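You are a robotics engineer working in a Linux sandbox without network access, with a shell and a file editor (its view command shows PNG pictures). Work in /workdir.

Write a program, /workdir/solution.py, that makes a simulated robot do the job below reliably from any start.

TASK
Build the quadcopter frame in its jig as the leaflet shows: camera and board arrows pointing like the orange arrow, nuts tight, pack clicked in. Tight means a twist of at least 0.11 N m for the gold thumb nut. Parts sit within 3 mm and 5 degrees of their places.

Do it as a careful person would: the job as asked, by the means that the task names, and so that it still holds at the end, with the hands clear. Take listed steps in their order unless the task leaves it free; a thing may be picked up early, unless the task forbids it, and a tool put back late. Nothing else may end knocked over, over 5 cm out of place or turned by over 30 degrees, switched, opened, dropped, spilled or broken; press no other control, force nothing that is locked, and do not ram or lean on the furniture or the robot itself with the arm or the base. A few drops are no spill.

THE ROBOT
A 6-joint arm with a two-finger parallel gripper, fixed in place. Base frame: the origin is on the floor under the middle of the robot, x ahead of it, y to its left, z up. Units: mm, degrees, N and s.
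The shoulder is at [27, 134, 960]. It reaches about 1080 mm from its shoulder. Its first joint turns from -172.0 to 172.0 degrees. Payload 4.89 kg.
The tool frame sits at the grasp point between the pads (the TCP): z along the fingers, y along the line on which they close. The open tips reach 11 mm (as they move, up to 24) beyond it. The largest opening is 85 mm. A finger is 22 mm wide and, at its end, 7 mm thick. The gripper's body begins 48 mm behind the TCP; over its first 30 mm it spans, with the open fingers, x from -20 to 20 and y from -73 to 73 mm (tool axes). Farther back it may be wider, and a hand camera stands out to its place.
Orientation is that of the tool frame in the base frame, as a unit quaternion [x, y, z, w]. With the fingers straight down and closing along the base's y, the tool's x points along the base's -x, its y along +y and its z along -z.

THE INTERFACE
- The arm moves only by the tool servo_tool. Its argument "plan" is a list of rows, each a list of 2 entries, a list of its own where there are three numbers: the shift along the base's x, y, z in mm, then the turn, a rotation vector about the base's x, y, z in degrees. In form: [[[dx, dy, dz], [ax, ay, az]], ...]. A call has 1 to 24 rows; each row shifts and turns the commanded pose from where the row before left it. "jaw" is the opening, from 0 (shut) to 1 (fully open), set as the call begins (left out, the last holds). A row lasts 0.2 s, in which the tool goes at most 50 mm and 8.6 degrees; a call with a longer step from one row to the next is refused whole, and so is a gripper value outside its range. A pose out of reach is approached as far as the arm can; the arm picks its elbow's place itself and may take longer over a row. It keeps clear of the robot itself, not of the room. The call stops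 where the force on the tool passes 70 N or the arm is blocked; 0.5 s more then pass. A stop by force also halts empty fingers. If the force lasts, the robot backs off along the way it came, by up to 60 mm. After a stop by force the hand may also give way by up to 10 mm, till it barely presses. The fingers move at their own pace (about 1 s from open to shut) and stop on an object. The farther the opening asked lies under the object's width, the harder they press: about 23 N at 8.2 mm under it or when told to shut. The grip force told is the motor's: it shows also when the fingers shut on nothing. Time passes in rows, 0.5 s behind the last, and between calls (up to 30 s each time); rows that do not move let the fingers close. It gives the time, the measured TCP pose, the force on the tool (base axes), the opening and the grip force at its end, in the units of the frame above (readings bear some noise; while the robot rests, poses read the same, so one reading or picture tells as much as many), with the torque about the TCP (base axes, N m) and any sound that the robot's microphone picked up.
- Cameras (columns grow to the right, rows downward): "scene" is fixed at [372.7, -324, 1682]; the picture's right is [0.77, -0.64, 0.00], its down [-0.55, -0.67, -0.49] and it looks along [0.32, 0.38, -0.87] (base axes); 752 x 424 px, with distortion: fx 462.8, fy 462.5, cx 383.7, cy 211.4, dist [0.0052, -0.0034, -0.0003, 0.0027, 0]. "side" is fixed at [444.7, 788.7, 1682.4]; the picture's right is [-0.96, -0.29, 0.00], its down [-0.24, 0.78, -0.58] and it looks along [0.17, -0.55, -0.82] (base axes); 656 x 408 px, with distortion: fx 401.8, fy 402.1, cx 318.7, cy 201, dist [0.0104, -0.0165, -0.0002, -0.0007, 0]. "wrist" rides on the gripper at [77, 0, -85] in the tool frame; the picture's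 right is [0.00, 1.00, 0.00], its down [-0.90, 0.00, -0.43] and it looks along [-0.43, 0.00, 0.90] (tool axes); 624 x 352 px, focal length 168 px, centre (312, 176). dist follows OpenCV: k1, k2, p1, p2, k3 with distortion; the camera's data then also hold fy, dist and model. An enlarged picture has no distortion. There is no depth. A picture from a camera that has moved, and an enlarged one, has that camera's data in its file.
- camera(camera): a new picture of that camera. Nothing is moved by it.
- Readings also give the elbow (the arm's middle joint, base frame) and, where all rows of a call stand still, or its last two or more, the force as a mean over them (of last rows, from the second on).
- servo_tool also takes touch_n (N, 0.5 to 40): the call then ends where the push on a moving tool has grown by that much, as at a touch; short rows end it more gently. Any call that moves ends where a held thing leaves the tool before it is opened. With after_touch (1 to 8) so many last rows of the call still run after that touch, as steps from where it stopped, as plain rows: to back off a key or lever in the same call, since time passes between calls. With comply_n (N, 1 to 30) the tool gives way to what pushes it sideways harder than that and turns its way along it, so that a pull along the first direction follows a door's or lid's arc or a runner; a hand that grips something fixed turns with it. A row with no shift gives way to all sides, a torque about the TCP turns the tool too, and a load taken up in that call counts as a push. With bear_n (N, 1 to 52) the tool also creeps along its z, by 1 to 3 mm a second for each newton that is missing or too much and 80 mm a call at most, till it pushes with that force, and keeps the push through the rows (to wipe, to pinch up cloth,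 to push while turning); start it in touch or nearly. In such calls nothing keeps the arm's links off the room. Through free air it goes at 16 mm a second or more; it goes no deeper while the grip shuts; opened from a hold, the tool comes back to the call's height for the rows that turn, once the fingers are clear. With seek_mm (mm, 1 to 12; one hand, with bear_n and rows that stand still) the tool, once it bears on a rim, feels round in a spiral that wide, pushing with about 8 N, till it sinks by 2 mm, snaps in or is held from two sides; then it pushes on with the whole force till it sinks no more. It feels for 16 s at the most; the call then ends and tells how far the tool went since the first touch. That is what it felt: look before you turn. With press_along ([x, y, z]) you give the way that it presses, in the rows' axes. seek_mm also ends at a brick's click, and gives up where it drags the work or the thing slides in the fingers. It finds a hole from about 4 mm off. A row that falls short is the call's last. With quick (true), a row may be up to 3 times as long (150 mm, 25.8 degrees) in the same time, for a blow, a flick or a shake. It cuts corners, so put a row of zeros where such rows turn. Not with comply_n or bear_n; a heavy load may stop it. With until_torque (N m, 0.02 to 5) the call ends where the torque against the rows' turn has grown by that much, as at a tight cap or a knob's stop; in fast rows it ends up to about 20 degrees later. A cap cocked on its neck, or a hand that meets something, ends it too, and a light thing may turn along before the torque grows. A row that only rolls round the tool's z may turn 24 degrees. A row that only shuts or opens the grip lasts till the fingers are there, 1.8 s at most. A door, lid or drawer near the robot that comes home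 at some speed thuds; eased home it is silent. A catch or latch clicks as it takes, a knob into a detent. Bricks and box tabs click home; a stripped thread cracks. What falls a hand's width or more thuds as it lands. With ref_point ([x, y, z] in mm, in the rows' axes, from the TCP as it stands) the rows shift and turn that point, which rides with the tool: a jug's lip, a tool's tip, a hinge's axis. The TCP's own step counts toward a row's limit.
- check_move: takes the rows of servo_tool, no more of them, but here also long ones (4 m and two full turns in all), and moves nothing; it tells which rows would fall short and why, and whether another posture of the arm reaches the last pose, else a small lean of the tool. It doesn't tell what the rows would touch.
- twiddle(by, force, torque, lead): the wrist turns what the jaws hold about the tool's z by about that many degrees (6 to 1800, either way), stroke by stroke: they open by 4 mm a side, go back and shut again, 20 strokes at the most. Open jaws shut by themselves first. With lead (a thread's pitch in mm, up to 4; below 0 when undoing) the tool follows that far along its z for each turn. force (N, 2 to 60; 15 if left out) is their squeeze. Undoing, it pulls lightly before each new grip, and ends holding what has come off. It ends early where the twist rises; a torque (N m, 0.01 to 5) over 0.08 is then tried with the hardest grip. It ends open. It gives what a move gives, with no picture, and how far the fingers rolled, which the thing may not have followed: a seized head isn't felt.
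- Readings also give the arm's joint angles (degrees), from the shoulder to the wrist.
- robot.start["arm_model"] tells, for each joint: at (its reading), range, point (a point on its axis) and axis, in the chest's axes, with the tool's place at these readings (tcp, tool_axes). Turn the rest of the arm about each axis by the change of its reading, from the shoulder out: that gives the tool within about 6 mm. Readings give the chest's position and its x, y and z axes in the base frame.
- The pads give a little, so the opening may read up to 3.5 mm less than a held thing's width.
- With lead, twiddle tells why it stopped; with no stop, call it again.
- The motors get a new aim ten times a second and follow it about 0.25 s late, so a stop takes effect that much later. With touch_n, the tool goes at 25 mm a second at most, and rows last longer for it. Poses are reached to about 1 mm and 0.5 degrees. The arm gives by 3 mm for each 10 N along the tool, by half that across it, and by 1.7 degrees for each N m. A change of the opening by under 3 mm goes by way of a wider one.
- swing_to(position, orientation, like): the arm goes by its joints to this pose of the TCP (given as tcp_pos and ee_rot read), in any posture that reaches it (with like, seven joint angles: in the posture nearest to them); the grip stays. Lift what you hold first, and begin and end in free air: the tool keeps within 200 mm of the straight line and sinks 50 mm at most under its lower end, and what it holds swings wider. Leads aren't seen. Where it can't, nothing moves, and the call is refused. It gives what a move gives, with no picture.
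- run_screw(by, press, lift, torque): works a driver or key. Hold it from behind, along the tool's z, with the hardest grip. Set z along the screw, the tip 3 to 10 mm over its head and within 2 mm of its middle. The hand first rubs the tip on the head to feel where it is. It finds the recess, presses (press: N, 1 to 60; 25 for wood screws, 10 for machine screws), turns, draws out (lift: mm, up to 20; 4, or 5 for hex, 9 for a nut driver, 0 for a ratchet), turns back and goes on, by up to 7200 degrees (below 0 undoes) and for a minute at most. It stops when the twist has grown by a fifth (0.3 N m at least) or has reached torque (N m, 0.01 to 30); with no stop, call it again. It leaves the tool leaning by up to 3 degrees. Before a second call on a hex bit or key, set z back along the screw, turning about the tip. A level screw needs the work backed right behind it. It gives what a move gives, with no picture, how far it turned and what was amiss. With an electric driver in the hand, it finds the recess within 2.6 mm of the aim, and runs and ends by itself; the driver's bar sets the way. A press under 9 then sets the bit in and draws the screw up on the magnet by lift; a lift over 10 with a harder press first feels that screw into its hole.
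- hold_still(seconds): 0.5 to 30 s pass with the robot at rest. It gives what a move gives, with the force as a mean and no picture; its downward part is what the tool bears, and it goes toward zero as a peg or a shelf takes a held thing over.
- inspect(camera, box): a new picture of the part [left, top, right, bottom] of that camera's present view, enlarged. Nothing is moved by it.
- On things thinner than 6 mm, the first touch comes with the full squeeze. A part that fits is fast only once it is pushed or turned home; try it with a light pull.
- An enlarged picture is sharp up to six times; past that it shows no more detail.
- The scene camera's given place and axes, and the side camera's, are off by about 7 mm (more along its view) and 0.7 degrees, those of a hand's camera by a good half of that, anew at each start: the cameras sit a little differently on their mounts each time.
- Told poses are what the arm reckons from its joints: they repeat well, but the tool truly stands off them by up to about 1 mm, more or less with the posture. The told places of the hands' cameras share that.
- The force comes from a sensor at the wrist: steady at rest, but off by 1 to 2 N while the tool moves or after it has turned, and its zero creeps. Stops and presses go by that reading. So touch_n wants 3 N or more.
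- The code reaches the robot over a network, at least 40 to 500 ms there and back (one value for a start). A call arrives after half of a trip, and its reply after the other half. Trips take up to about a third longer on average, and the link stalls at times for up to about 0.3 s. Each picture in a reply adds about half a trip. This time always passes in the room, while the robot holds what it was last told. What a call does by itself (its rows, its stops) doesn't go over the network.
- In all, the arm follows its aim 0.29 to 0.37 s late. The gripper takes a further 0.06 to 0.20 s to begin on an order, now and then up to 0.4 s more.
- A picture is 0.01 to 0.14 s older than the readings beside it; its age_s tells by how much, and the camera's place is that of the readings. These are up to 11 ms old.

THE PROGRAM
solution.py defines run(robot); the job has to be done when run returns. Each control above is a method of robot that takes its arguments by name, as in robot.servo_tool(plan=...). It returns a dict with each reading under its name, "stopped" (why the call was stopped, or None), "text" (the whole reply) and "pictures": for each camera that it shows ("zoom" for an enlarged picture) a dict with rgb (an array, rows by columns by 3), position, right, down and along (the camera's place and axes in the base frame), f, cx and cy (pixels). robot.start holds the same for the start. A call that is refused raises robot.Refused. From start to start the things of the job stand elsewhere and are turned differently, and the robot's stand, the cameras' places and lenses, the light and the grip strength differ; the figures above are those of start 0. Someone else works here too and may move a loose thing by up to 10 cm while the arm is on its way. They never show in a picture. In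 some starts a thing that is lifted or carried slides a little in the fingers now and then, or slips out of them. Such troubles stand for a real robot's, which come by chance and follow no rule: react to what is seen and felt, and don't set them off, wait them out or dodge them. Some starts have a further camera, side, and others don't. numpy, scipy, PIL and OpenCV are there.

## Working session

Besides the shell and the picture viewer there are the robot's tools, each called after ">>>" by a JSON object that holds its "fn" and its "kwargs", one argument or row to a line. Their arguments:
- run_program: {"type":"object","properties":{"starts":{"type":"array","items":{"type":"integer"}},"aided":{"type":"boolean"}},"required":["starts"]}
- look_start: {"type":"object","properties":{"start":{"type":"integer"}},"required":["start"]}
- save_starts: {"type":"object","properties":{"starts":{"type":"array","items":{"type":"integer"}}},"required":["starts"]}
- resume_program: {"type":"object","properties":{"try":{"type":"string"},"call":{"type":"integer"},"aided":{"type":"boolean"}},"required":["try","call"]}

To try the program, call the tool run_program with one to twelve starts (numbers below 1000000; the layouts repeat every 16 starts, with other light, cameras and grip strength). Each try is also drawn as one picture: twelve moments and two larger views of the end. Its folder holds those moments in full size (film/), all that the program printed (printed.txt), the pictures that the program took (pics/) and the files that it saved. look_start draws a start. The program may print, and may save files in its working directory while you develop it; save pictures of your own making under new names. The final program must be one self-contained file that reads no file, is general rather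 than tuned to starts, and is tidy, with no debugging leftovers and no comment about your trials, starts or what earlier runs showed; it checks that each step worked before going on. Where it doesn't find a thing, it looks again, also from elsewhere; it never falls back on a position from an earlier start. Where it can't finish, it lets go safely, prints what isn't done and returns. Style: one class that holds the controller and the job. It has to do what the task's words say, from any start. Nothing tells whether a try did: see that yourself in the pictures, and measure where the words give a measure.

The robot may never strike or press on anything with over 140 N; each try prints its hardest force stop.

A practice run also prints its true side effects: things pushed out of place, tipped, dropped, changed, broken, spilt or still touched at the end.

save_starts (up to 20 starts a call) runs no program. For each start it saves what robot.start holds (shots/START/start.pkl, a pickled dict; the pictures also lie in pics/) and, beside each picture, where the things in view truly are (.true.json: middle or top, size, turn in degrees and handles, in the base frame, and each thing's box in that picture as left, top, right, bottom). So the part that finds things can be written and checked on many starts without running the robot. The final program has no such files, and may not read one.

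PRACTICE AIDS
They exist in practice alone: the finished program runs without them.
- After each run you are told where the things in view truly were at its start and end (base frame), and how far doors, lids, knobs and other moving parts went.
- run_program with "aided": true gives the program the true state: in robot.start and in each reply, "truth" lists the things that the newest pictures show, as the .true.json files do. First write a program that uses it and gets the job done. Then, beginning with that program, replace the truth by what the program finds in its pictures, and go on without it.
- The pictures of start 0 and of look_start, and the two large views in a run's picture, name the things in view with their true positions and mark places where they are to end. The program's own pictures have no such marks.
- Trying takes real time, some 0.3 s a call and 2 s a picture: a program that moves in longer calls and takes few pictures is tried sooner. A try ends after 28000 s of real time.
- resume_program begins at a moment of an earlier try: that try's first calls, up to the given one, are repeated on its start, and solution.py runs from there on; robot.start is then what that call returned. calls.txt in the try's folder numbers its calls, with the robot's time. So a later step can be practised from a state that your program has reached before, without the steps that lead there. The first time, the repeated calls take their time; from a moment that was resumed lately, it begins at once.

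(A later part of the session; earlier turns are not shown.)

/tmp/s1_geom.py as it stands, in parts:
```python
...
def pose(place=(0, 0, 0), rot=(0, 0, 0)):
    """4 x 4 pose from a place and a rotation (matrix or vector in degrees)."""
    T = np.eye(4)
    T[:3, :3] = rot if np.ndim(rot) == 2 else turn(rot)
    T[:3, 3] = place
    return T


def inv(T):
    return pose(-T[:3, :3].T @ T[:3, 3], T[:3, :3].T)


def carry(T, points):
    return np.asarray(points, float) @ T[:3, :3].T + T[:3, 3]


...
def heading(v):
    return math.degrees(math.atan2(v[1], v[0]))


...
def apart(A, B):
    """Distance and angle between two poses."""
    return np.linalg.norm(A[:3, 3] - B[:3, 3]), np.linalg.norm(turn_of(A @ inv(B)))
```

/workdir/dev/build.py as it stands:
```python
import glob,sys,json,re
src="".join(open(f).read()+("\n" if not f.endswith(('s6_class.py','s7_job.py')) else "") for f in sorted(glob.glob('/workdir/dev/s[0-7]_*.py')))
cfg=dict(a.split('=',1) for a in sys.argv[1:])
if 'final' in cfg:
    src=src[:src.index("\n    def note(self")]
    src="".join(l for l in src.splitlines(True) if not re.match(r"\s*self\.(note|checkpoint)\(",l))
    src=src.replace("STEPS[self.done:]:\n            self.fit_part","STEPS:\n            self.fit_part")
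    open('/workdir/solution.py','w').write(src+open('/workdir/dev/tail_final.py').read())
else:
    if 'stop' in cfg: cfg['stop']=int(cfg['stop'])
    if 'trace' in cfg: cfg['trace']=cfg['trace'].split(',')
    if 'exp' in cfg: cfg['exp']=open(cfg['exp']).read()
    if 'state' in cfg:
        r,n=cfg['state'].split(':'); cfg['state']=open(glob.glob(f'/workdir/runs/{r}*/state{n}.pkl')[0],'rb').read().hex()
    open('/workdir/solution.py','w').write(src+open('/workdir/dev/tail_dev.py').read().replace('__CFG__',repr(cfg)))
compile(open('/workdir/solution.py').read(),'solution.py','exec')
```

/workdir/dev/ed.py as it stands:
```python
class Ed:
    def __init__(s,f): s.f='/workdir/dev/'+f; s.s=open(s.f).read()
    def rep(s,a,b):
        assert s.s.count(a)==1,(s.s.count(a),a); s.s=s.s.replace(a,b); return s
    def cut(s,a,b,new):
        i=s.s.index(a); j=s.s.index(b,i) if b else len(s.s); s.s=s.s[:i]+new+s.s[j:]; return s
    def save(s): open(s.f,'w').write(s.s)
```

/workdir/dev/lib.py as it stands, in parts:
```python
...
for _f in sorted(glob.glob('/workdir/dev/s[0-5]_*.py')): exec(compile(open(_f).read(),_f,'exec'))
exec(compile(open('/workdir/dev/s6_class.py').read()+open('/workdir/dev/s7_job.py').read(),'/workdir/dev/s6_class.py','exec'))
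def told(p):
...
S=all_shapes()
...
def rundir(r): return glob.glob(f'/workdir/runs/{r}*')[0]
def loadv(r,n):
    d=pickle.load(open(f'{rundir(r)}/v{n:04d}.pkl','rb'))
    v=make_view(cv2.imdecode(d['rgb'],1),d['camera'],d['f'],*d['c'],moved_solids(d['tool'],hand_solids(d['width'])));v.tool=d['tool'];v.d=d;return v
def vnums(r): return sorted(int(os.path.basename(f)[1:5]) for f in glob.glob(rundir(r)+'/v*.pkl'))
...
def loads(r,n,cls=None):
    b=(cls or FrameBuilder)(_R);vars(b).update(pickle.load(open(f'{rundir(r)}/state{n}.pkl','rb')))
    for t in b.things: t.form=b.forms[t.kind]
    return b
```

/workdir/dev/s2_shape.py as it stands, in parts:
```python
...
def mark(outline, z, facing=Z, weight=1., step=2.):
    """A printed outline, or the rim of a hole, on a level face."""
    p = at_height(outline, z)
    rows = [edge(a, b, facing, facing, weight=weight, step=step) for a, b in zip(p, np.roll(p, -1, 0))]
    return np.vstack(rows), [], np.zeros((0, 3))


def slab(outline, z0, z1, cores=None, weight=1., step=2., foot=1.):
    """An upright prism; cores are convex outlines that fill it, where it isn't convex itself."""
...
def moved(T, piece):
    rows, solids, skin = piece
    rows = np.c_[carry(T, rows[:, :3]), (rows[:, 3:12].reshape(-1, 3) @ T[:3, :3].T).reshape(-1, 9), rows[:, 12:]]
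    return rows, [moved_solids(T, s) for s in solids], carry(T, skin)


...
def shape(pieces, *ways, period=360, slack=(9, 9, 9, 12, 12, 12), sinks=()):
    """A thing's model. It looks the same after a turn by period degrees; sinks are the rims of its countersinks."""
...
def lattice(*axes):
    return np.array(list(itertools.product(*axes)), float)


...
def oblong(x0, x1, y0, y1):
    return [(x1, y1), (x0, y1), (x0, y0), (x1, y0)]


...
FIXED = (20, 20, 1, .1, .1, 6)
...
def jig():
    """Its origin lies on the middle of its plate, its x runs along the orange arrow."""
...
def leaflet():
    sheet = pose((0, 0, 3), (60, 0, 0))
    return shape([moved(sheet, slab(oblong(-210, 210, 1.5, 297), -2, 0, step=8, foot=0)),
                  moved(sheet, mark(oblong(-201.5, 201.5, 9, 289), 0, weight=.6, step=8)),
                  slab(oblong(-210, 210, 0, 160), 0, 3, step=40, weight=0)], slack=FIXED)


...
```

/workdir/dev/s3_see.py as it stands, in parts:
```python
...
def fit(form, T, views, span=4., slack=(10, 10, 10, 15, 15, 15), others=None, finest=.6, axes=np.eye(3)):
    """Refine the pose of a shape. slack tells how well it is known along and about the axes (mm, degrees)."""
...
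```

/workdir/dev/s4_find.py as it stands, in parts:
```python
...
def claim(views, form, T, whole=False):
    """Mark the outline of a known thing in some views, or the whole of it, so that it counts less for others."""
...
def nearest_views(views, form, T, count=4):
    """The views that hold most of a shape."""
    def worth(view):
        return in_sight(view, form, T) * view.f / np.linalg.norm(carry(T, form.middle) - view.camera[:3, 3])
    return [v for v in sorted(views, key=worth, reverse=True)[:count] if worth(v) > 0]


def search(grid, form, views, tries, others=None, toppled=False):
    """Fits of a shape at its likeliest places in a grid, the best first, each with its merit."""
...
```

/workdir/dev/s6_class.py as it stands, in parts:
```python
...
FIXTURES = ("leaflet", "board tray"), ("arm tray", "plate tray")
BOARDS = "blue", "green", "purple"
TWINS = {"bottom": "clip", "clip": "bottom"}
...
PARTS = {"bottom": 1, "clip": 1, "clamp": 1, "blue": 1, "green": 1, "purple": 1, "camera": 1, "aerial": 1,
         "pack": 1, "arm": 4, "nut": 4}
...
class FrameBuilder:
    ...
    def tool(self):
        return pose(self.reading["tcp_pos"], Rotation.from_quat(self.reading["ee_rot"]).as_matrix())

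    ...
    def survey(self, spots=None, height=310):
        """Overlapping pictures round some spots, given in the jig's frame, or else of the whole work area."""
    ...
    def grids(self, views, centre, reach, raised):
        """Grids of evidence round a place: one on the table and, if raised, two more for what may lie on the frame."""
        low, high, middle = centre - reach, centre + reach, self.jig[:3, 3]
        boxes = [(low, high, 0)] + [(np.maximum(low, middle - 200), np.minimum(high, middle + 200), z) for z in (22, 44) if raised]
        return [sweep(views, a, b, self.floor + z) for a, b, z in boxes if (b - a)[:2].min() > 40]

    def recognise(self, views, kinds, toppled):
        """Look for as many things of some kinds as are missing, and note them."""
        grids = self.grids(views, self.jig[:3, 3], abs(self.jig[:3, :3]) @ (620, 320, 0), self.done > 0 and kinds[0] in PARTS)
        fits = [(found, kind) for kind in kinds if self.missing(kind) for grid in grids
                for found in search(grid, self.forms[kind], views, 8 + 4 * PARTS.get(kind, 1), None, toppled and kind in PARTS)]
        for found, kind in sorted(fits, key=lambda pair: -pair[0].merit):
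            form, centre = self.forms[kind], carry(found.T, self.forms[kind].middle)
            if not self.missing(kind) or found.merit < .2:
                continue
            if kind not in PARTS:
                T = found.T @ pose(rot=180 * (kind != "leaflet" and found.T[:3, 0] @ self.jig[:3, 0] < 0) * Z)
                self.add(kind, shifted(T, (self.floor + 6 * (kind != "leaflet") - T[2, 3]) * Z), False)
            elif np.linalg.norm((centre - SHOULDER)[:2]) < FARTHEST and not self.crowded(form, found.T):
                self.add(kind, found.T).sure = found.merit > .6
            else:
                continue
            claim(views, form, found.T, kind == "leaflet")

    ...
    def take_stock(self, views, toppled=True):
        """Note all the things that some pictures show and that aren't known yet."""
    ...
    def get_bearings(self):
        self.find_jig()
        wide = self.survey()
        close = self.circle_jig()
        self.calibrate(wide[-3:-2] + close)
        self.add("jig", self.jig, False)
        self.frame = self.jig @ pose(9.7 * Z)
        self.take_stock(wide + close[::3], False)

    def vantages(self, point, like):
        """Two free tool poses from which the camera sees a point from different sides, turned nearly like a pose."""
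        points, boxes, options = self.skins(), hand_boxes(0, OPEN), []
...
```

```bash
cd /workdir/dev; grep -n recognised /workdir/runs/022_start216/log.txt | cut -c1-250 | head -8; cat > /tmp/t12.py <<'E'
exec(open('/workdir/dev/lib.py').read())
sheet = pose((0, 0, 3), (60, 0, 0))
old=shape([moved(sheet, slab(oblong(-210, 210, 1.5, 297), -2, 0, step=8, foot=0)), slab(oblong(-210, 210, 0, 160), 0, 3, step=40, weight=0)], slack=FIXED)
for r in sorted(glob.glob('/workdir/runs/02[1256]_start*')):
    r=os.path.basename(r)
    n=min(int(f.split('state')[1][:-4]) for f in glob.glob(rundir(r)+'/state*'))
    b=loads(r,n)
    T0=[t for t in b.things if t.kind=='leaflet'][0].T
    V=[loadv(r,n) for n in vnums(r)[2:23]];V=V[:15]+V[15::3]
    for v in V: v.camera=v.tool@b.mount
    claim(V,b.things[0].form,b.jig)
    g=b.grids(V,b.jig[:3,3],abs(b.jig[:3,:3])@(620,320,0),False)[0]
    out=[]
    for form in (old,S['leaflet']):
        fs=search(g,form,V,12)
        ok=[apart(f.T,T0)[0]<15 and apart(f.T,T0)[1]<5 for f in fs]
        out.append('best %.2f %s nok %d wrong %.2f'%(fs[0].merit,ok[0],sum(ok),max([f.merit for f,o in zip(fs,ok) if not o],default=0)))
    print(r,*out,sep=' | ',flush=True)
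E
python /tmp/t12.py
```

```text
1:  47   85.4 recognised <leaflet [1071.5   74.7  870.3] yaw -99 tilt 0> <board tray [ 797.2 -239.   753.2] yaw -90 tilt 0>
2:  47   85.4 recognised <arm tray [793.7 366.3 748.2] yaw -82 tilt 0> <plate tray [609.6   9.8 749.2] yaw 91 tilt 0>
3:  47   85.4 recognised <clamp [ 864.2 -151.8  759.4] yaw 90 tilt 0> <purple [ 784.2 -327.8  758.7] yaw -90 tilt 0> <aerial [ 783.8 -199.4  754.7] yaw 167 tilt 33> <pack [ 678.8 -417.4  752.9] yaw 40 tilt 5> <green [ 864.1 -327.7  758.4] yaw 90 tilt
4:  47   85.4 recognised <nut [1003.4 -200.2  745.1] yaw 77 tilt 3> <nut [ 711.3 -121.9  751.3] yaw -180 tilt 1> <nut [837.4  33.3 751.7] yaw -180 tilt 0> <arm [766.2  57.3 765.9] yaw -64 tilt 0>? <arm [917.3 376.9 762.6] yaw 63 tilt 4>? <nut [718.6 
021_start14 | best 0.92 True nok 2 wrong 0.27 | best 0.82 True nok 2 wrong 0.32
021_start211 | best 0.54 True nok 2 wrong 0.23 | best 0.59 True nok 3 wrong 0.27
021_start212 | best 0.93 True nok 3 wrong 0.29 | best 0.83 True nok 3 wrong 0.22
021_start214 | best 0.62 True nok 2 wrong 0.28 | best 0.43 True nok 1 wrong 0.25
021_start215 | best 0.81 True nok 2 wrong 0.35 | best 0.76 True nok 2 wrong 0.30
021_start217 | best 0.87 True nok 2 wrong 0.34 | best 0.80 True nok 1 wrong 0.34
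021_start219 | best 0.82 True nok 3 wrong 0.29 | best 0.75 True nok 2 wrong 0.28
021_start223 | best 0.89 True nok 3 wrong 0.28 | best 0.77 True nok 2 wrong 0.28
022_start209 | best 0.93 True nok 2 wrong 0.68 | best 0.82 True nok 2 wrong 0.28
022_start210 | best 0.87 True nok 2 wrong 0.30 | best 0.79 True nok 2 wrong 0.23
022_start216 | best 0.94 True nok 1 wrong 0.16 | best 0.18 False nok 0 wrong 0.18
022_start218 | best 0.88 True nok 3 wrong 0.44 | best 0.79 True nok 2 wrong 0.30
022_start221 | best 0.77 True nok 3 wrong 0.35 | best 0.74 True nok 3 wrong 0.25
022_start227 | best 0.86 True nok 2 wrong 0.20 | best 0.75 True nok 2 wrong 0.19
022_start235 | best 0.88 True nok 3 wrong 0.39 | best 0.80 True nok 2 wrong 0.28
022_start239 | best 0.90 True nok 3 wrong 0.31 | best 0.77 True nok 3 wrong 0.31
025_start229 | best 0.83 True nok 3 wrong 0.34 | best 0.77 True nok 3 wrong 0.20
025_start231 | best 0.69 True nok 2 wrong 0.29 | best 0.51 True nok 1 wrong 0.23
025_start239 | best 0.84 True nok 3 wrong 0.36 | best 0.75 True nok 2 wrong 0.25
025_start243 | best 0.92 True nok 1 wrong 0.25 | best 0.56 True nok 1 wrong 0.20
025_start251 | best 0.78 True nok 3 wrong 0.39 | best 0.77 True nok 2 wrong 0.26
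025_start255 | best 0.89 True nok 3 wrong 0.32 | best 0.78 True nok 3 wrong 0.27
026_start256 | best 0.80 True nok 3 wrong 0.21 | best 0.73 True nok 2 wrong 0.26
026_start257 | best 0.90 True nok 3 wrong 0.38 | best 0.84 True nok 2 wrong 0.22
026_start258 | best 0.77 True nok 2 wrong 0.18 | best 0.76 True nok 2 wrong 0.23
026_start260 | best 0.87 True nok 3 wrong 0.22 | best 0.81 True nok 3 wrong 0.16
026_start262 | best 0.55 True nok 2 wrong 0.24 | best 0.41 True nok 1 wrong 0.20
026_start264 | best 0.90 True nok 3 wrong 0.32 | best 0.80 True nok 1 wrong 0.26
026_start265 | best 0.83 True nok 3 wrong 0.43 | best 0.74 True nok 2 wrong 0.33
026_start266 | best 0.91 True nok 3 wrong 0.41 | best 0.80 True nok 2 wrong 0.26
```

```bash
cd /workdir/dev; python - <<'E'
from ed import Ed
e=Ed('s2_shape.py')
e.rep('''                  moved(sheet, mark(oblong(-201.5, 201.5, 9, 289), 0, weight=.6, step=8)),
''','')
e.save()
e=Ed('s6_class.py')
e.rep('''search(grid, self.forms[kind], views, 8 + 4 * PARTS.get(kind, 1), None''','''search(grid, self.forms[kind], views, 8 + 4 * PARTS.get(kind, 5), None''')
e.rep('''                T = found.T @ pose(rot=180 * (kind != "leaflet" and found.T[:3, 0] @ self.jig[:3, 0] < 0) * Z)
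''','''                near, shifts = nearest_views(views, form, found.T), lattice((-8, 0, 8), (-5, 0, 5), (0,))
                T = max((fit(form, found.T @ pose(s), near, 4, form.slack, None, 1.5) for s in shifts), key=lambda f: f.score).T
                T = T @ pose(rot=180 * (kind != "leaflet" and T[:3, 0] @ self.jig[:3, 0] < 0) * Z)
''')
e.rep('''        self.take_stock(wide + close[::3], False)
''','''        self.take_stock(wide + close[::3], False)
        if any(map(self.missing, sum(FIXTURES, ()))):
            self.take_stock(self.survey(height=350), False)
''')
e.save()
E
cat > /tmp/t11.py <<'E'
exec(open('/workdir/dev/lib.py').read())
for r in sorted(glob.glob('/workdir/runs/02[1256]_start*')):
    r=os.path.basename(r)
    n=min(int(f.split('state')[1][:-4]) for f in glob.glob(rundir(r)+'/state*'))
    b=loads(r,n)
    V=[loadv(r,n) for n in vnums(r)[2:23]];V=V[:15]+V[15::3]
    for v in V: v.camera=v.tool@b.mount
    b.things=[t for t in b.things if t.kind=='jig'];b.done=0
    claim(V,b.things[0].form,b.jig);t0=time.time()
    for ks in FIXTURES: b.recognise(V,ks,False)
    f=lambda T:'%6.1f %6.1f %5.1f |'%(*carry(inv(b.jig),T[:3,3])[:2],heading((inv(b.jig)@T)[:3,0]))
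    d={t.kind:f(t.T) for t in b.things}
    print(r,int(r.split('start')[1])%16,*[d.get(k) for k in sum(FIXTURES,())],'%.0fs'%(time.time()-t0),flush=True)
E
python /tmp/t11.py | sort -k2 -n
```

```text
026_start256 0    0.1  156.2  -0.1 |  288.7    2.5   0.0 | -287.9   32.2   4.5 | -422.0 -299.6   0.1 | 5s
022_start209 1  -16.4  170.5  -0.7 |  289.9    2.6  -0.1 | -289.0   -0.5   0.0 |   23.7 -179.0   3.3 | 5s
026_start257 1  -16.4  171.0  -0.5 |  289.7    3.7   0.0 | -289.1   -1.0   0.1 |   24.5 -182.8   3.6 | 5s
022_start210 2   41.2  183.7   6.2 |  289.3    2.6   0.0 | -291.5   -0.2   0.1 |   57.8 -193.5   2.5 | 5s
026_start258 2   41.5  184.0   6.2 |  289.8    2.6   0.1 | -291.8    0.3  -0.0 |   57.4 -193.8   2.3 | 5s
021_start211 3   67.3  186.9   9.5 |  289.4    4.4   0.1 | -289.0   -2.7  -0.1 |   21.1 -193.2  -0.1 | 5s
022_start227 3   68.9  180.8   8.5 |  289.9    3.1  -0.0 | -289.4   -0.3  -0.1 |   20.0 -194.0  -0.3 | 5s
025_start243 3   68.8  180.3   8.6 |  289.2    3.1   0.0 | -289.0   -0.7   0.1 |   19.8 -194.2  -0.2 | 5s
021_start212 4  -63.3  185.9  -1.1 |  289.8    3.2  -0.1 | -337.3    0.5   8.4 |  -57.2 -181.6  -1.7 | 5s
026_start260 4  -63.5  185.6  -1.0 |  288.9    2.6   0.0 | -337.3   -0.1   8.5 | -426.3 -300.7  -0.0 | 5s
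025_start229 5   47.5  152.8   2.2 |  290.3    3.7  -0.0 | -312.0   -1.9   5.6 |   -1.1 -186.9   0.4 | 5s
021_start214 6   20.3  206.5   9.1 |  289.8    4.1  -0.0 | -337.0  -18.9   2.2 |  -40.2 -184.9   2.5 | 5s
026_start262 6   19.1  206.7   8.8 |  289.3    4.5  -0.0 | -336.1  -19.1   2.5 |  -39.0 -188.6   2.2 | 5s
021_start215 7  -32.0  176.7   7.3 |  288.9    3.6  -0.0 | -293.7  -16.3  -1.8 |   -0.0 -179.4   0.2 | 5s
025_start231 7  -32.0  175.9   7.3 |  290.0    3.9  -0.1 | -293.5  -16.8  -1.8 |    0.4 -179.0   0.2 | 5s
022_start216 8  -37.8  197.6  -9.2 |  289.0    2.9  -0.1 | -316.3   -0.6   8.1 |   40.0 -181.5   1.5 | 5s
026_start264 8  -37.6  197.7  -9.2 |  289.6    2.9  -0.1 | -316.6   -0.7   8.0 |   40.5 -181.8   1.5 | 5s
021_start217 9   25.2  203.1  10.6 |  289.3    2.7  -0.0 | -296.7  -12.4  -0.3 |   -8.9 -197.4  -0.4 | 5s
026_start265 9   24.9  203.0  10.7 |  289.6    3.2   0.0 | -296.8  -13.1  -0.4 |   -8.5 -193.6  -0.2 | 5s
022_start218 10  -81.7  165.7  -2.8 |  270.4    8.4   6.4 | -297.4   32.3   2.4 |    0.1 -179.3   0.2 | 5s
026_start266 10  -81.8  165.5  -2.7 |  271.6    8.6   6.3 | -297.0   32.0   2.5 |    0.5 -178.0   0.8 | 4s
021_start219 11   12.8  201.6  -1.7 |  292.7    3.2   0.0 | -277.1  -16.4   0.9 |    8.5 -188.8   0.3 | 5s
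022_start235 11   13.0  201.4  -1.9 |  293.5    2.6  -0.0 | -277.3  -15.5   0.7 |    8.0 -188.6   0.1 | 5s
025_start251 11   12.9  201.4  -1.9 |  294.4    2.0  -0.0 | -277.3  -15.2   0.7 |    8.2 -188.6   0.0 | 5s
022_start221 13   13.4  203.8   1.4 |  279.7   -6.0   0.3 | -308.2    9.5  -9.2 |   13.8 -184.4  -1.0 | 5s
021_start14 14  -45.0  175.8  -2.9 | -125.6 -277.3 -89.3 | -323.3   26.8  -6.5 |  -34.0 -179.1   0.7 | 5s
021_start223 15   54.5  160.4   4.9 |  289.4    2.8   0.0 | -289.5   -1.0   0.0 |   30.8 -199.1   1.2 | 5s
022_start239 15   54.7  160.4   4.8 |  290.0    3.0  -0.0 | -289.5   -0.5   0.1 |   29.8 -197.1   1.3 | 5s
025_start239 15   54.5  160.6   4.9 |  289.8    2.6   0.0 | -289.6   -0.5   0.2 | -416.0 -299.6  -0.0 | 5s
025_start255 15   54.9  160.7   5.0 |  289.8    3.4  -0.0 | -288.9   -0.5   0.1 |   29.8 -199.4   0.6 | 5s
```

```bash
cd /workdir/dev; python - <<'E'
from ed import Ed
e=Ed('s6_class.py')
e.rep('''            if kind not in PARTS:
                near, shifts''','''            if kind not in PARTS:
                if abs(found.T[:3, 0] @ self.jig[:3, 0]) < .85 or carry(inv(self.jig), centre)[1] < FRONT:
                    continue
                near, shifts''')
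e.rep('''BOARDS = "blue"''','''FRONT = -240
BOARDS = "blue"''')
e.save()
E
python /tmp/t11.py | sort -k2 -n | cut -c1-130 | awk '{print $1,$2,$7,$8,$9,$11,$12,$13,$15,$16,$17}' | column -t | head -40; python tp.py "[0,1,3,5,14]"; python build.py tight=0 drops=0.4
```

```text
0 [nut] [aer/p30/l9/d6.7] bot/l17 arm arm arm/l12/d0.9 [arm/p15.0/l14] arm cla blu gre pur aer/l33 [cam/p7.5/d5.9] cam cli/l18 nut nut nut nut pac 8s
1 [arm] bot arm arm arm/d1.5 arm/l29/g4 cla blu gre pur [aer/p45.0/l12/g2.5/d-0.1] aer/l33/d3.4 cam cli nut nut nut [nut/p15/l15/d3.2] nut pac 11s
3 [arm/p7.5/l11] [nut] [cam] [nut/p15.0/l10/d0.9] bot arm arm [arm/p52.5/l40/d5.0] arm [arm/p15.0/l15] arm cla blu gre pur [aer/p45.0/l52] aer/l33 cam cli/l29 nut nut [nut/p7.5] nut nut/l24 pac 15s
5 NOPARK(nut) [bot/p15] [nut] [cli/l11] [cam] bot arm arm [arm/p30.0/l23] arm [arm] arm cla blu gre pur aer/l33 cam cli nut nut nut nut/d-0.9 [pac/p15] pac 14s
14 bot arm arm/g4 [arm/p7.5] arm [arm] arm cla blu gre pur [aer/p60/l27] aer/l33 cam cli nut nut nut/l21 nut/l29 pac/p30/l22/d7.7 7sbash: column: command not found
```

```bash
cd /workdir/dev; python /tmp/t11.py | sort -k2 -n | awk '{print $1,$2,$7,$8,$9,"|",$11,$12,$13,"|",$15,$16,$17}' | awk '$13+0<-5||$13+0>5||$12<-210||$3<260' ; rm -rf /tmp/dev_bak6; mkdir /tmp/dev_bak6; cp *.py /tmp/dev_bak6
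```

```text
(no output)
```

>>> {"fn": "run_program", "kwargs": {
  "starts": [273,274,276,278,280,281,282,272]
}}

```text
start 273: the program ran to its end; ended at 344 s after 164 calls; force stops 0; side effects: none; picture: runs/028_start273/film.png
truly, at the start (base frame, mm): studded bottom plate middle [718.0, 249.0, 779.0], turned -164.0 degrees; motor arm middle [561.0, 171.0, 768.0], turned -50.0 degrees; motor arm middle [745.0, 466.0, 759.0], turned 18.0 degrees; motor arm middle [711.0, 3.0, 765.0], turned -59.0 degrees; motor arm middle [874.0, 319.0, 763.0], turned 121.0 degrees; red clamp plate middle [815.0, -202.0, 759.0], turned -90.0 degrees; blue speed controller middle [815.0, -295.0, 759.0], turned 0.0 degrees; green flight controller middle [815.0, -378.0, 759.0], turned 90.0 degrees; purple video board middle [735.0, -378.0, 759.0], turned -90.0 degrees; orange camera mount middle [662.0, -126.0, 756.0], turned -97.0 degrees; blue aerial mount middle [946.0, -265.0, 749.0], turned 154.0 degrees; clip plate middle [560.0, -168.0, 765.0], turned -98.0 degrees; gold thumb nut middle [860.0, -102.0, 745.0], turned 37.0 degrees; gold thumb nut middle [637.0, -305.0, 751.0], turned -46.0 degrees; gold thumb nut middle [869.0, -24.0, 745.0], turned 65.0 degrees; gold thumb nut middle [557.0, -371.0, 745.0], turned -83.0 degrees
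truly, at the end (base frame, mm): studded bottom plate middle [745.0, -1.0, 779.0], turned 90.0 degrees; motor arm middle [561.0, 171.0, 768.0], turned -50.0 degrees; motor arm middle [793.0, -48.0, 778.0], turned -44.0 degrees; motor arm middle [587.0, 286.0, 759.0], turned 90.0 degrees; motor arm middle [874.0, 319.0, 763.0], turned 121.0 degrees; red clamp plate middle [815.0, -202.0, 759.0], turned -90.0 degrees; blue speed controller middle [815.0, -295.0, 759.0], turned 0.0 degrees; green flight controller middle [815.0, -378.0, 759.0], turned 90.0 degrees; purple video board middle [735.0, -378.0, 759.0], turned -90.0 degrees; orange camera mount middle [662.0, -126.0, 756.0], turned -97.0 degrees; blue aerial mount middle [946.0, -265.0, 749.0], turned 154.0 degrees; clip plate middle [560.0, -168.0, 765.0], turned -98.0 degrees; gold thumb nut middle [860.0, -102.0, 745.0], turned 37.0 degrees; gold thumb nut middle [637.0, -305.0, 751.0], turned -46.0 degrees; gold thumb nut middle [869.0, -24.0, 745.0], turned 65.0 degrees; gold thumb nut middle [557.0, -371.0, 745.0], turned -83.0 degrees
        ~~~~~~~~~~~~~~~~~~~~~~~~~~~~^~~~~~~~~~~~~~~~
TypeError: can't multiply sequence by non-int of type 'numpy.bool'

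done 2 calls 164 time 344.1 cpu 30.625899087

start 274: the program ran to its end; ended at 799 s after 481 calls; force stops 0; side effects: none; picture: runs/028_start274/film.png
truly, at the start (base frame, mm): studded bottom plate middle [567.0, 252.0, 767.0], turned -94.0 degrees; motor arm middle [709.0, 452.0, 779.0], turned -23.0 degrees; motor arm middle [858.0, 349.0, 765.0], turned 146.0 degrees; motor arm middle [787.0, 45.0, 765.0], turned 75.0 degrees; motor arm middle [780.0, 194.0, 772.0], turned -73.0 degrees; red clamp plate middle [815.0, -152.0, 759.0], turned -90.0 degrees; blue speed controller middle [815.0, -245.0, 759.0], turned 0.0 degrees; green flight controller middle [815.0, -328.0, 759.0], turned 90.0 degrees; purple video board middle [735.0, -328.0, 759.0], turned -90.0 degrees; orange camera mount middle [686.0, -229.0, 762.0], turned 165.0 degrees; blue aerial mount middle [908.0, -276.0, 749.0], turned -37.0 degrees; clip plate middle [578.0, -167.0, 764.0], turned -96.0 degrees; gold thumb nut middle [736.0, -424.0, 745.0], turned 95.0 degrees; gold thumb nut middle [525.0, -410.0, 745.0], turned 43.0 degrees; gold thumb nut middle [709.0, 56.0, 751.0], turned -55.0 degrees; gold thumb nut middle [721.0, -76.0, 745.0], turned -138.0 degrees
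truly, at the end (base frame, mm): studded bottom plate middle [745.0, 50.0, 779.0], turned -90.0 degrees; motor arm middle [698.0, 2.0, 778.0], turned -135.0 degrees; motor arm middle [794.0, 97.0, 778.0], turned 45.0 degrees; motor arm middle [794.0, 2.0, 778.0], turned -45.0 degrees; motor arm middle [698.0, 98.0, 778.0], turned 135.0 degrees; red clamp plate middle [776.0, -24.0, 780.0], turned -83.0 degrees; blue speed controller middle [815.0, -245.0, 759.0], turned 0.0 degrees; green flight controller middle [815.0, -328.0, 759.0], turned 90.0 degrees; purple video board middle [735.0, -328.0, 759.0], turned -90.0 degrees; orange camera mount middle [686.0, -229.0, 762.0], turned 165.0 degrees; blue aerial mount middle [908.0, -276.0, 749.0], turned -37.0 degrees; clip plate middle [578.0, -167.0, 764.0], turned -96.0 degrees; gold thumb nut middle [736.0, -424.0, 745.0], turned 95.0 degrees; gold thumb nut middle [525.0, -410.0, 745.0], turned 43.0 degrees; gold thumb nut middle [599.0, 385.0, 745.0], turned -45.0 degrees; gold thumb nut middle [721.0, -76.0, 745.0], turned -138.0 degrees
Stopped, as no clamp is to be found. Not fitted: clamp, blue, green, purple, aerial, camera, clip, nut, nut, nut, nut, pack
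done 5 calls 481 time 798.8 cpu 90.382568191

start 276: the program ran to its end; ended at 569 s after 283 calls; force stops 0; side effects: none; picture: runs/028_start276/film.png
truly, at the start (base frame, mm): studded bottom plate middle [664.0, 260.0, 781.0], turned -92.0 degrees; motor arm middle [907.0, 604.0, 759.0], turned 171.0 degrees; motor arm middle [860.0, 436.0, 769.0], turned -171.0 degrees; motor arm middle [876.0, 115.0, 771.0], turned -36.0 degrees; motor arm middle [747.0, 352.0, 764.0], turned -87.0 degrees; red clamp plate middle [915.0, -102.0, 759.0], turned -90.0 degrees; blue speed controller middle [915.0, -195.0, 759.0], turned 0.0 degrees; green flight controller middle [915.0, -278.0, 759.0], turned 90.0 degrees; purple video board middle [835.0, -278.0, 759.0], turned -90.0 degrees; orange camera mount middle [660.0, -228.0, 756.0], turned 155.0 degrees; blue aerial mount middle [650.0, -405.0, 749.0], turned 81.0 degrees; clip plate middle [698.0, 53.0, 760.0], turned -10.0 degrees; gold thumb nut middle [869.0, -341.0, 747.0], turned 6.0 degrees; gold thumb nut middle [652.0, -116.0, 745.0], turned -73.0 degrees; gold thumb nut middle [688.0, -132.0, 745.0], turned -10.0 degrees; gold thumb nut middle [792.0, 116.0, 751.0], turned -114.0 degrees
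truly, at the end (base frame, mm): studded bottom plate middle [845.0, 100.0, 779.0], turned -90.0 degrees; motor arm middle [907.0, 604.0, 759.0], turned 171.0 degrees; motor arm middle [738.0, 329.0, 754.0], turned -119.0 degrees; motor arm middle [894.0, 52.0, 778.0], turned -45.0 degrees; motor arm middle [718.0, 383.0, 751.0], turned -95.0 degrees; red clamp plate middle [915.0, -102.0, 759.0], turned -90.0 degrees; blue speed controller middle [915.0, -195.0, 759.0], turned 0.0 degrees; green flight controller middle [915.0, -278.0, 759.0], turned 90.0 degrees; purple video board middle [835.0, -278.0, 759.0], turned -90.0 degrees; orange camera mount middle [660.0, -228.0, 756.0], turned 155.0 degrees; blue aerial mount middle [650.0, -405.0, 749.0], turned 81.0 degrees; clip plate middle [663.0, 501.0, 747.0], turned 90.0 degrees; gold thumb nut middle [869.0, -341.0, 747.0], turned 6.0 degrees; gold thumb nut middle [652.0, -116.0, 745.0], turned -73.0 degrees; gold thumb nut middle [688.0, -132.0, 745.0], turned -10.0 degrees; gold thumb nut middle [819.0, 259.0, 745.0], turned 113.0 degrees
        ~~~~~~~~~~~~~~~~~~~~~~~~~~~~^~~~~~~~~~~~~~~~
TypeError: can't multiply sequence by non-int of type 'numpy.bool'

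done 2 calls 283 time 568.8 cpu 62.810985954

start 278: the program ran to its end; ended at 1378 s after 742 calls; force stops 0; side effects: none; picture: runs/028_start278/film.png
truly, at the start (base frame, mm): studded bottom plate middle [760.0, 206.0, 769.0], turned -6.0 degrees; motor arm middle [715.0, 706.0, 759.0], turned 36.0 degrees; motor arm middle [601.0, 409.0, 765.0], turned 115.0 degrees; motor arm middle [835.0, 580.0, 765.0], turned 152.0 degrees; motor arm middle [585.0, 525.0, 763.0], turned 29.0 degrees; red clamp plate middle [815.0, -2.0, 759.0], turned -90.0 degrees; blue speed controller middle [815.0, -95.0, 759.0], turned 0.0 degrees; green flight controller middle [815.0, -178.0, 759.0], turned 90.0 degrees; purple video board middle [735.0, -178.0, 759.0], turned -90.0 degrees; orange camera mount middle [542.0, -142.0, 756.0], turned -23.0 degrees; blue aerial mount middle [682.0, -26.0, 755.0], turned -87.0 degrees; clip plate middle [568.0, 67.0, 762.0], turned 83.0 degrees; gold thumb nut middle [826.0, 318.0, 747.0], turned 2.0 degrees; gold thumb nut middle [592.0, -193.0, 745.0], turned 165.0 degrees; gold thumb nut middle [993.0, -109.0, 745.0], turned -153.0 degrees; gold thumb nut middle [899.0, -174.0, 745.0], turned -2.0 degrees
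truly, at the end (base frame, mm): studded bottom plate middle [745.0, 200.0, 779.0], turned -90.0 degrees; motor arm middle [697.0, 248.0, 778.0], turned 135.0 degrees; motor arm middle [793.0, 248.0, 778.0], turned 45.0 degrees; motor arm middle [697.0, 152.0, 778.0], turned -135.0 degrees; motor arm middle [793.0, 152.0, 778.0], turned -45.0 degrees; red clamp plate middle [745.0, 201.0, 765.0], turned -90.0 degrees; blue speed controller middle [745.0, 200.0, 771.0], turned -90.0 degrees; green flight controller middle [745.0, 200.0, 779.0], turned -90.0 degrees; purple video board middle [745.0, 200.0, 787.0], turned -90.0 degrees; orange camera mount middle [745.0, 124.0, 775.0], turned -90.0 degrees; blue aerial mount middle [746.0, 298.0, 784.0], turned -90.0 degrees; clip plate middle [746.0, 200.0, 799.0], turned 90.0 degrees; gold thumb nut middle [767.0, 270.0, 804.0], turned -99.0 degrees; gold thumb nut middle [724.0, 130.0, 804.0], turned -31.0 degrees; gold thumb nut middle [725.0, 270.0, 804.0], turned 84.0 degrees; gold thumb nut middle [766.0, 130.0, 804.0], turned 21.0 degrees
The frame is built.
done 17 calls 742 time 1377.6 cpu 104.751282184

start 280: the program ran to its end; ended at 994 s after 549 calls; force stops 0; side effects: none; picture: runs/028_start280/film.png
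truly, at the start (base frame, mm): studded bottom plate middle [591.0, 204.0, 775.0], turned -90.0 degrees; motor arm middle [918.0, 376.0, 763.0], turned 63.0 degrees; motor arm middle [767.0, 57.0, 765.0], turned -64.0 degrees; motor arm middle [799.0, 350.0, 775.0], turned 50.0 degrees; motor arm middle [771.0, 230.0, 766.0], turned -163.0 degrees; red clamp plate middle [865.0, -152.0, 759.0], turned -90.0 degrees; blue speed controller middle [865.0, -245.0, 759.0], turned 0.0 degrees; green flight controller middle [865.0, -328.0, 759.0], turned 90.0 degrees; purple video board middle [785.0, -328.0, 759.0], turned -90.0 degrees; orange camera mount middle [835.0, -439.0, 756.0], turned 42.0 degrees; blue aerial mount middle [786.0, -200.0, 755.0], turned 167.0 degrees; clip plate middle [608.0, -184.0, 759.0], turned 70.0 degrees; gold thumb nut middle [838.0, 33.0, 751.0], turned 112.0 degrees; gold thumb nut middle [712.0, -122.0, 751.0], turned -132.0 degrees; gold thumb nut middle [719.0, -71.0, 747.0], turned -6.0 degrees; gold thumb nut middle [1004.0, -201.0, 745.0], turned 163.0 degrees
truly, at the end (base frame, mm): studded bottom plate middle [795.0, 50.0, 779.0], turned -90.0 degrees; motor arm middle [748.0, 2.0, 778.0], turned -135.0 degrees; motor arm middle [843.0, 98.0, 778.0], turned 45.0 degrees; motor arm middle [843.0, 2.0, 778.0], turned -45.0 degrees; motor arm middle [747.0, 98.0, 778.0], turned 135.0 degrees; red clamp plate middle [796.0, 50.0, 765.0], turned -90.0 degrees; blue speed controller middle [795.0, 50.0, 771.0], turned -90.0 degrees; green flight controller middle [797.0, -8.0, 763.0], turned -124.0 degrees; purple video board middle [785.0, -328.0, 759.0], turned -90.0 degrees; orange camera mount middle [835.0, -439.0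, 756.0], turned 42.0 degrees; blue aerial mount middle [786.0, -200.0, 755.0], turned 167.0 degrees; clip plate middle [608.0, -184.0, 759.0], turned 70.0 degrees; gold thumb nut middle [660.0, 259.0, 745.0], turned -73.0 degrees; gold thumb nut middle [712.0, -122.0, 751.0], turned -132.0 degrees; gold thumb nut middle [719.0, -71.0, 747.0], turned -6.0 degrees; yellow clip-in pack middle [679.0, -417.0, 755.0], turned 41.0 degrees
Stopped, as the green could not be fitted. Not fitted: green, purple, aerial, camera, clip, nut, nut, nut, nut, pack
done 7 calls 549 time 993.9 cpu 134.649185857

start 281: the program ran to its end; ended at 1577 s after 873 calls; force stops 0; side effects: none; picture: runs/028_start281/film.png
truly, at the start (base frame, mm): studded bottom plate middle [629.0, 77.0, 777.0], turned -46.0 degrees; motor arm middle [781.0, 539.0, 766.0], turned -142.0 degrees; motor arm middle [605.0, 374.0, 762.0], turned -75.0 degrees; motor arm middle [772.0, 430.0, 778.0], turned 13.0 degrees; motor arm middle [792.0, 127.0, 765.0], turned -10.0 degrees; red clamp plate middle [815.0, -102.0, 759.0], turned -90.0 degrees; blue speed controller middle [815.0, -195.0, 759.0], turned 0.0 degrees; green flight controller middle [815.0, -278.0, 759.0], turned 90.0 degrees; purple video board middle [735.0, -278.0, 759.0], turned -90.0 degrees; orange camera mount middle [711.0, 221.0, 756.0], turned -76.0 degrees; blue aerial mount middle [776.0, 11.0, 753.0], turned -120.0 degrees; clip plate middle [510.0, -180.0, 750.0], turned -80.0 degrees; gold thumb nut middle [872.0, -315.0, 747.0], turned 99.0 degrees; gold thumb nut middle [754.0, -117.0, 751.0], turned 73.0 degrees; gold thumb nut middle [554.0, -196.0, 745.0], turned 102.0 degrees;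 gold thumb nut middle [637.0, -1.0, 748.0], turned -10.0 degrees
truly, at the end (base frame, mm): studded bottom plate middle [745.0, 100.0, 779.0], turned -90.0 degrees; motor arm middle [697.0, 148.0, 778.0], turned 135.0 degrees; motor arm middle [794.0, 146.0, 778.0], turned 42.0 degrees; motor arm middle [697.0, 51.0, 778.0], turned -134.0 degrees; motor arm middle [793.0, 52.0, 778.0], turned -45.0 degrees; red clamp plate middle [745.0, 100.0, 765.0], turned 89.0 degrees; blue speed controller middle [745.0, 100.0, 771.0], turned -90.0 degrees; green flight controller middle [745.0, 100.0, 779.0], turned -90.0 degrees; purple video board middle [745.0, 100.0, 787.0], turned -90.0 degrees; orange camera mount middle [744.0, 24.0, 775.0], turned -91.0 degrees; blue aerial mount middle [745.0, 198.0, 784.0], turned -90.0 degrees; clip plate middle [745.0, 100.0, 799.0], turned -90.0 degrees; gold thumb nut middle [724.0, 30.0, 804.0], turned -15.0 degrees; gold thumb nut middle [724.0, 170.0, 804.0], turned 99.0 degrees; gold thumb nut middle [766.0, 30.0, 804.0], turned 115.0 degrees; gold thumb nut middle [766.0, 170.0, 804.0], turned 88.0 degrees
The frame is built.
done 17 calls 873 time 1576.7 cpu 131.456147884

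start 282: the program ran to its end; ended at 1457 s after 710 calls; force stops 0; side effects: none; picture: runs/028_start282/film.png
truly, at the start (base frame, mm): studded bottom plate middle [642.0, 127.0, 778.0], turned -102.0 degrees; motor arm middle [784.0, 248.0, 751.0], turned -173.0 degrees; motor arm middle [754.0, 569.0, 759.0], turned 0.0 degrees; motor arm middle [776.0, 106.0, 771.0], turned -60.0 degrees; motor arm middle [761.0, 472.0, 772.0], turned -84.0 degrees; red clamp plate middle [810.0, -76.0, 759.0], turned -84.0 degrees; blue speed controller middle [821.0, -168.0, 759.0], turned 6.0 degrees; green flight controller middle [830.0, -251.0, 759.0], turned 96.0 degrees; purple video board middle [750.0, -260.0, 759.0], turned -84.0 degrees; orange camera mount middle [557.0, -307.0, 756.0], turned -93.0 degrees; blue aerial mount middle [727.0, -409.0, 749.0], turned -169.0 degrees; clip plate middle [531.0, -86.0, 760.0], turned 81.0 degrees; gold thumb nut middle [869.0, 45.0, 745.0], turned -87.0 degrees; gold thumb nut middle [813.0, -376.0, 745.0], turned -80.0 degrees; gold thumb nut middle [697.0, 34.0, 751.0], turned 77.0 degrees; yellow clip-in pack middle [623.0, -178.0, 759.0], turned 50.0 degrees
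truly, at the end (base frame, mm): studded bottom plate middle [745.0, 100.0, 779.0], turned 90.0 degrees; motor arm middle [698.0, 148.0, 778.0], turned 134.0 degrees; motor arm middle [793.0, 52.0, 778.0], turned -45.0 degrees; motor arm middle [793.0, 148.0, 778.0], turned 45.0 degrees; motor arm middle [697.0, 53.0, 778.0], turned -136.0 degrees; red clamp plate middle [744.0, 100.0, 765.0], turned -90.0 degrees; blue speed controller middle [745.0, 100.0, 771.0], turned -90.0 degrees; green flight controller middle [745.0, 100.0, 779.0], turned -90.0 degrees; purple video board middle [745.0, 100.0, 787.0], turned -90.0 degrees; orange camera mount middle [744.0, 23.0, 775.0], turned -90.0 degrees; blue aerial mount middle [745.0, 198.0, 784.0], turned -90.0 degrees; clip plate middle [745.0, 100.0, 799.0], turned 90.0 degrees; gold thumb nut middle [724.0, 170.0, 804.0], turned -77.0 degrees; gold thumb nut middle [766.0, 170.0, 804.0], turned -37.0 degrees; gold thumb nut middle [766.0, 30.0, 804.0], turned -127.0 degrees; gold thumb nut middle [724.0, 30.0, 804.0], turned 85.0 degrees
The frame is built.
done 17 calls 710 time 1457.2 cpu 102.711202047

start 272: the program ran to its end; ended at 959 s after 508 calls; force stops 0; side effects: none; picture: runs/028_start272/film.png
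truly, at the start (base frame, mm): studded bottom plate middle [626.0, 174.0, 776.0], turned 11.0 degrees; motor arm middle [786.0, 463.0, 775.0], turned -171.0 degrees; motor arm middle [749.0, 640.0, 759.0], turned -31.0 degrees; motor arm middle [555.0, 306.0, 772.0], turned 167.0 degrees; motor arm middle [830.0, 310.0, 765.0], turned 57.0 degrees; red clamp plate middle [815.0, -52.0, 759.0], turned -90.0 degrees; blue speed controller middle [815.0, -145.0, 759.0], turned 0.0 degrees; green flight controller middle [815.0, -228.0, 759.0], turned 90.0 degrees; purple video board middle [735.0, -228.0, 759.0], turned -90.0 degrees; orange camera mount middle [967.0, -111.0, 756.0], turned 82.0 degrees; blue aerial mount middle [780.0, 44.0, 753.0], turned -146.0 degrees; clip plate middle [536.0, 16.0, 762.0], turned -75.0 degrees; gold thumb nut middle [691.0, -171.0, 751.0], turned 156.0 degrees; gold thumb nut middle [696.0, 45.0, 751.0], turned -105.0 degrees; gold thumb nut middle [562.0, -100.0, 745.0], turned -161.0 degrees; gold thumb nut middle [899.0, -203.0, 745.0], turned -71.0 degrees
truly, at the end (base frame, mm): studded bottom plate middle [745.0, 150.0, 779.0], turned 90.0 degrees; motor arm middle [793.0, 198.0, 778.0], turned 45.0 degrees; motor arm middle [697.0, 102.0, 778.0], turned -136.0 degrees; motor arm middle [698.0, 198.0, 778.0], turned 135.0 degrees; motor arm middle [793.0, 102.0, 778.0], turned -45.0 degrees; red clamp plate middle [745.0, 150.0, 765.0], turned -90.0 degrees; blue speed controller middle [745.0, 150.0, 771.0], turned -90.0 degrees; green flight controller middle [745.0, 150.0, 779.0], turned -90.0 degrees; purple video board middle [745.0, 150.0, 787.0], turned -90.0 degrees; orange camera mount middle [745.0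, 73.0, 775.0], turned -90.0 degrees; blue aerial mount middle [745.0, 248.0, 784.0], turned -90.0 degrees; clip plate middle [745.0, 150.0, 799.0], turned -90.0 degrees; gold thumb nut middle [691.0, -171.0, 751.0], turned 156.0 degrees; gold thumb nut middle [597.0, 72.0, 751.0], turned 132.0 degrees; gold thumb nut middle [562.0, -100.0, 745.0], turned -161.0 degrees; gold thumb nut middle [899.0, -203.0, 745.0], turned -71.0 degrees
        ~~~~~~~~~~~~~~~~~~~~~~~~~~~~^~~~~~~~~~~~~~~~
TypeError: can't multiply sequence by non-int of type 'numpy.bool'

done 12 calls 508 time 958.8 cpu 83.848274056
```

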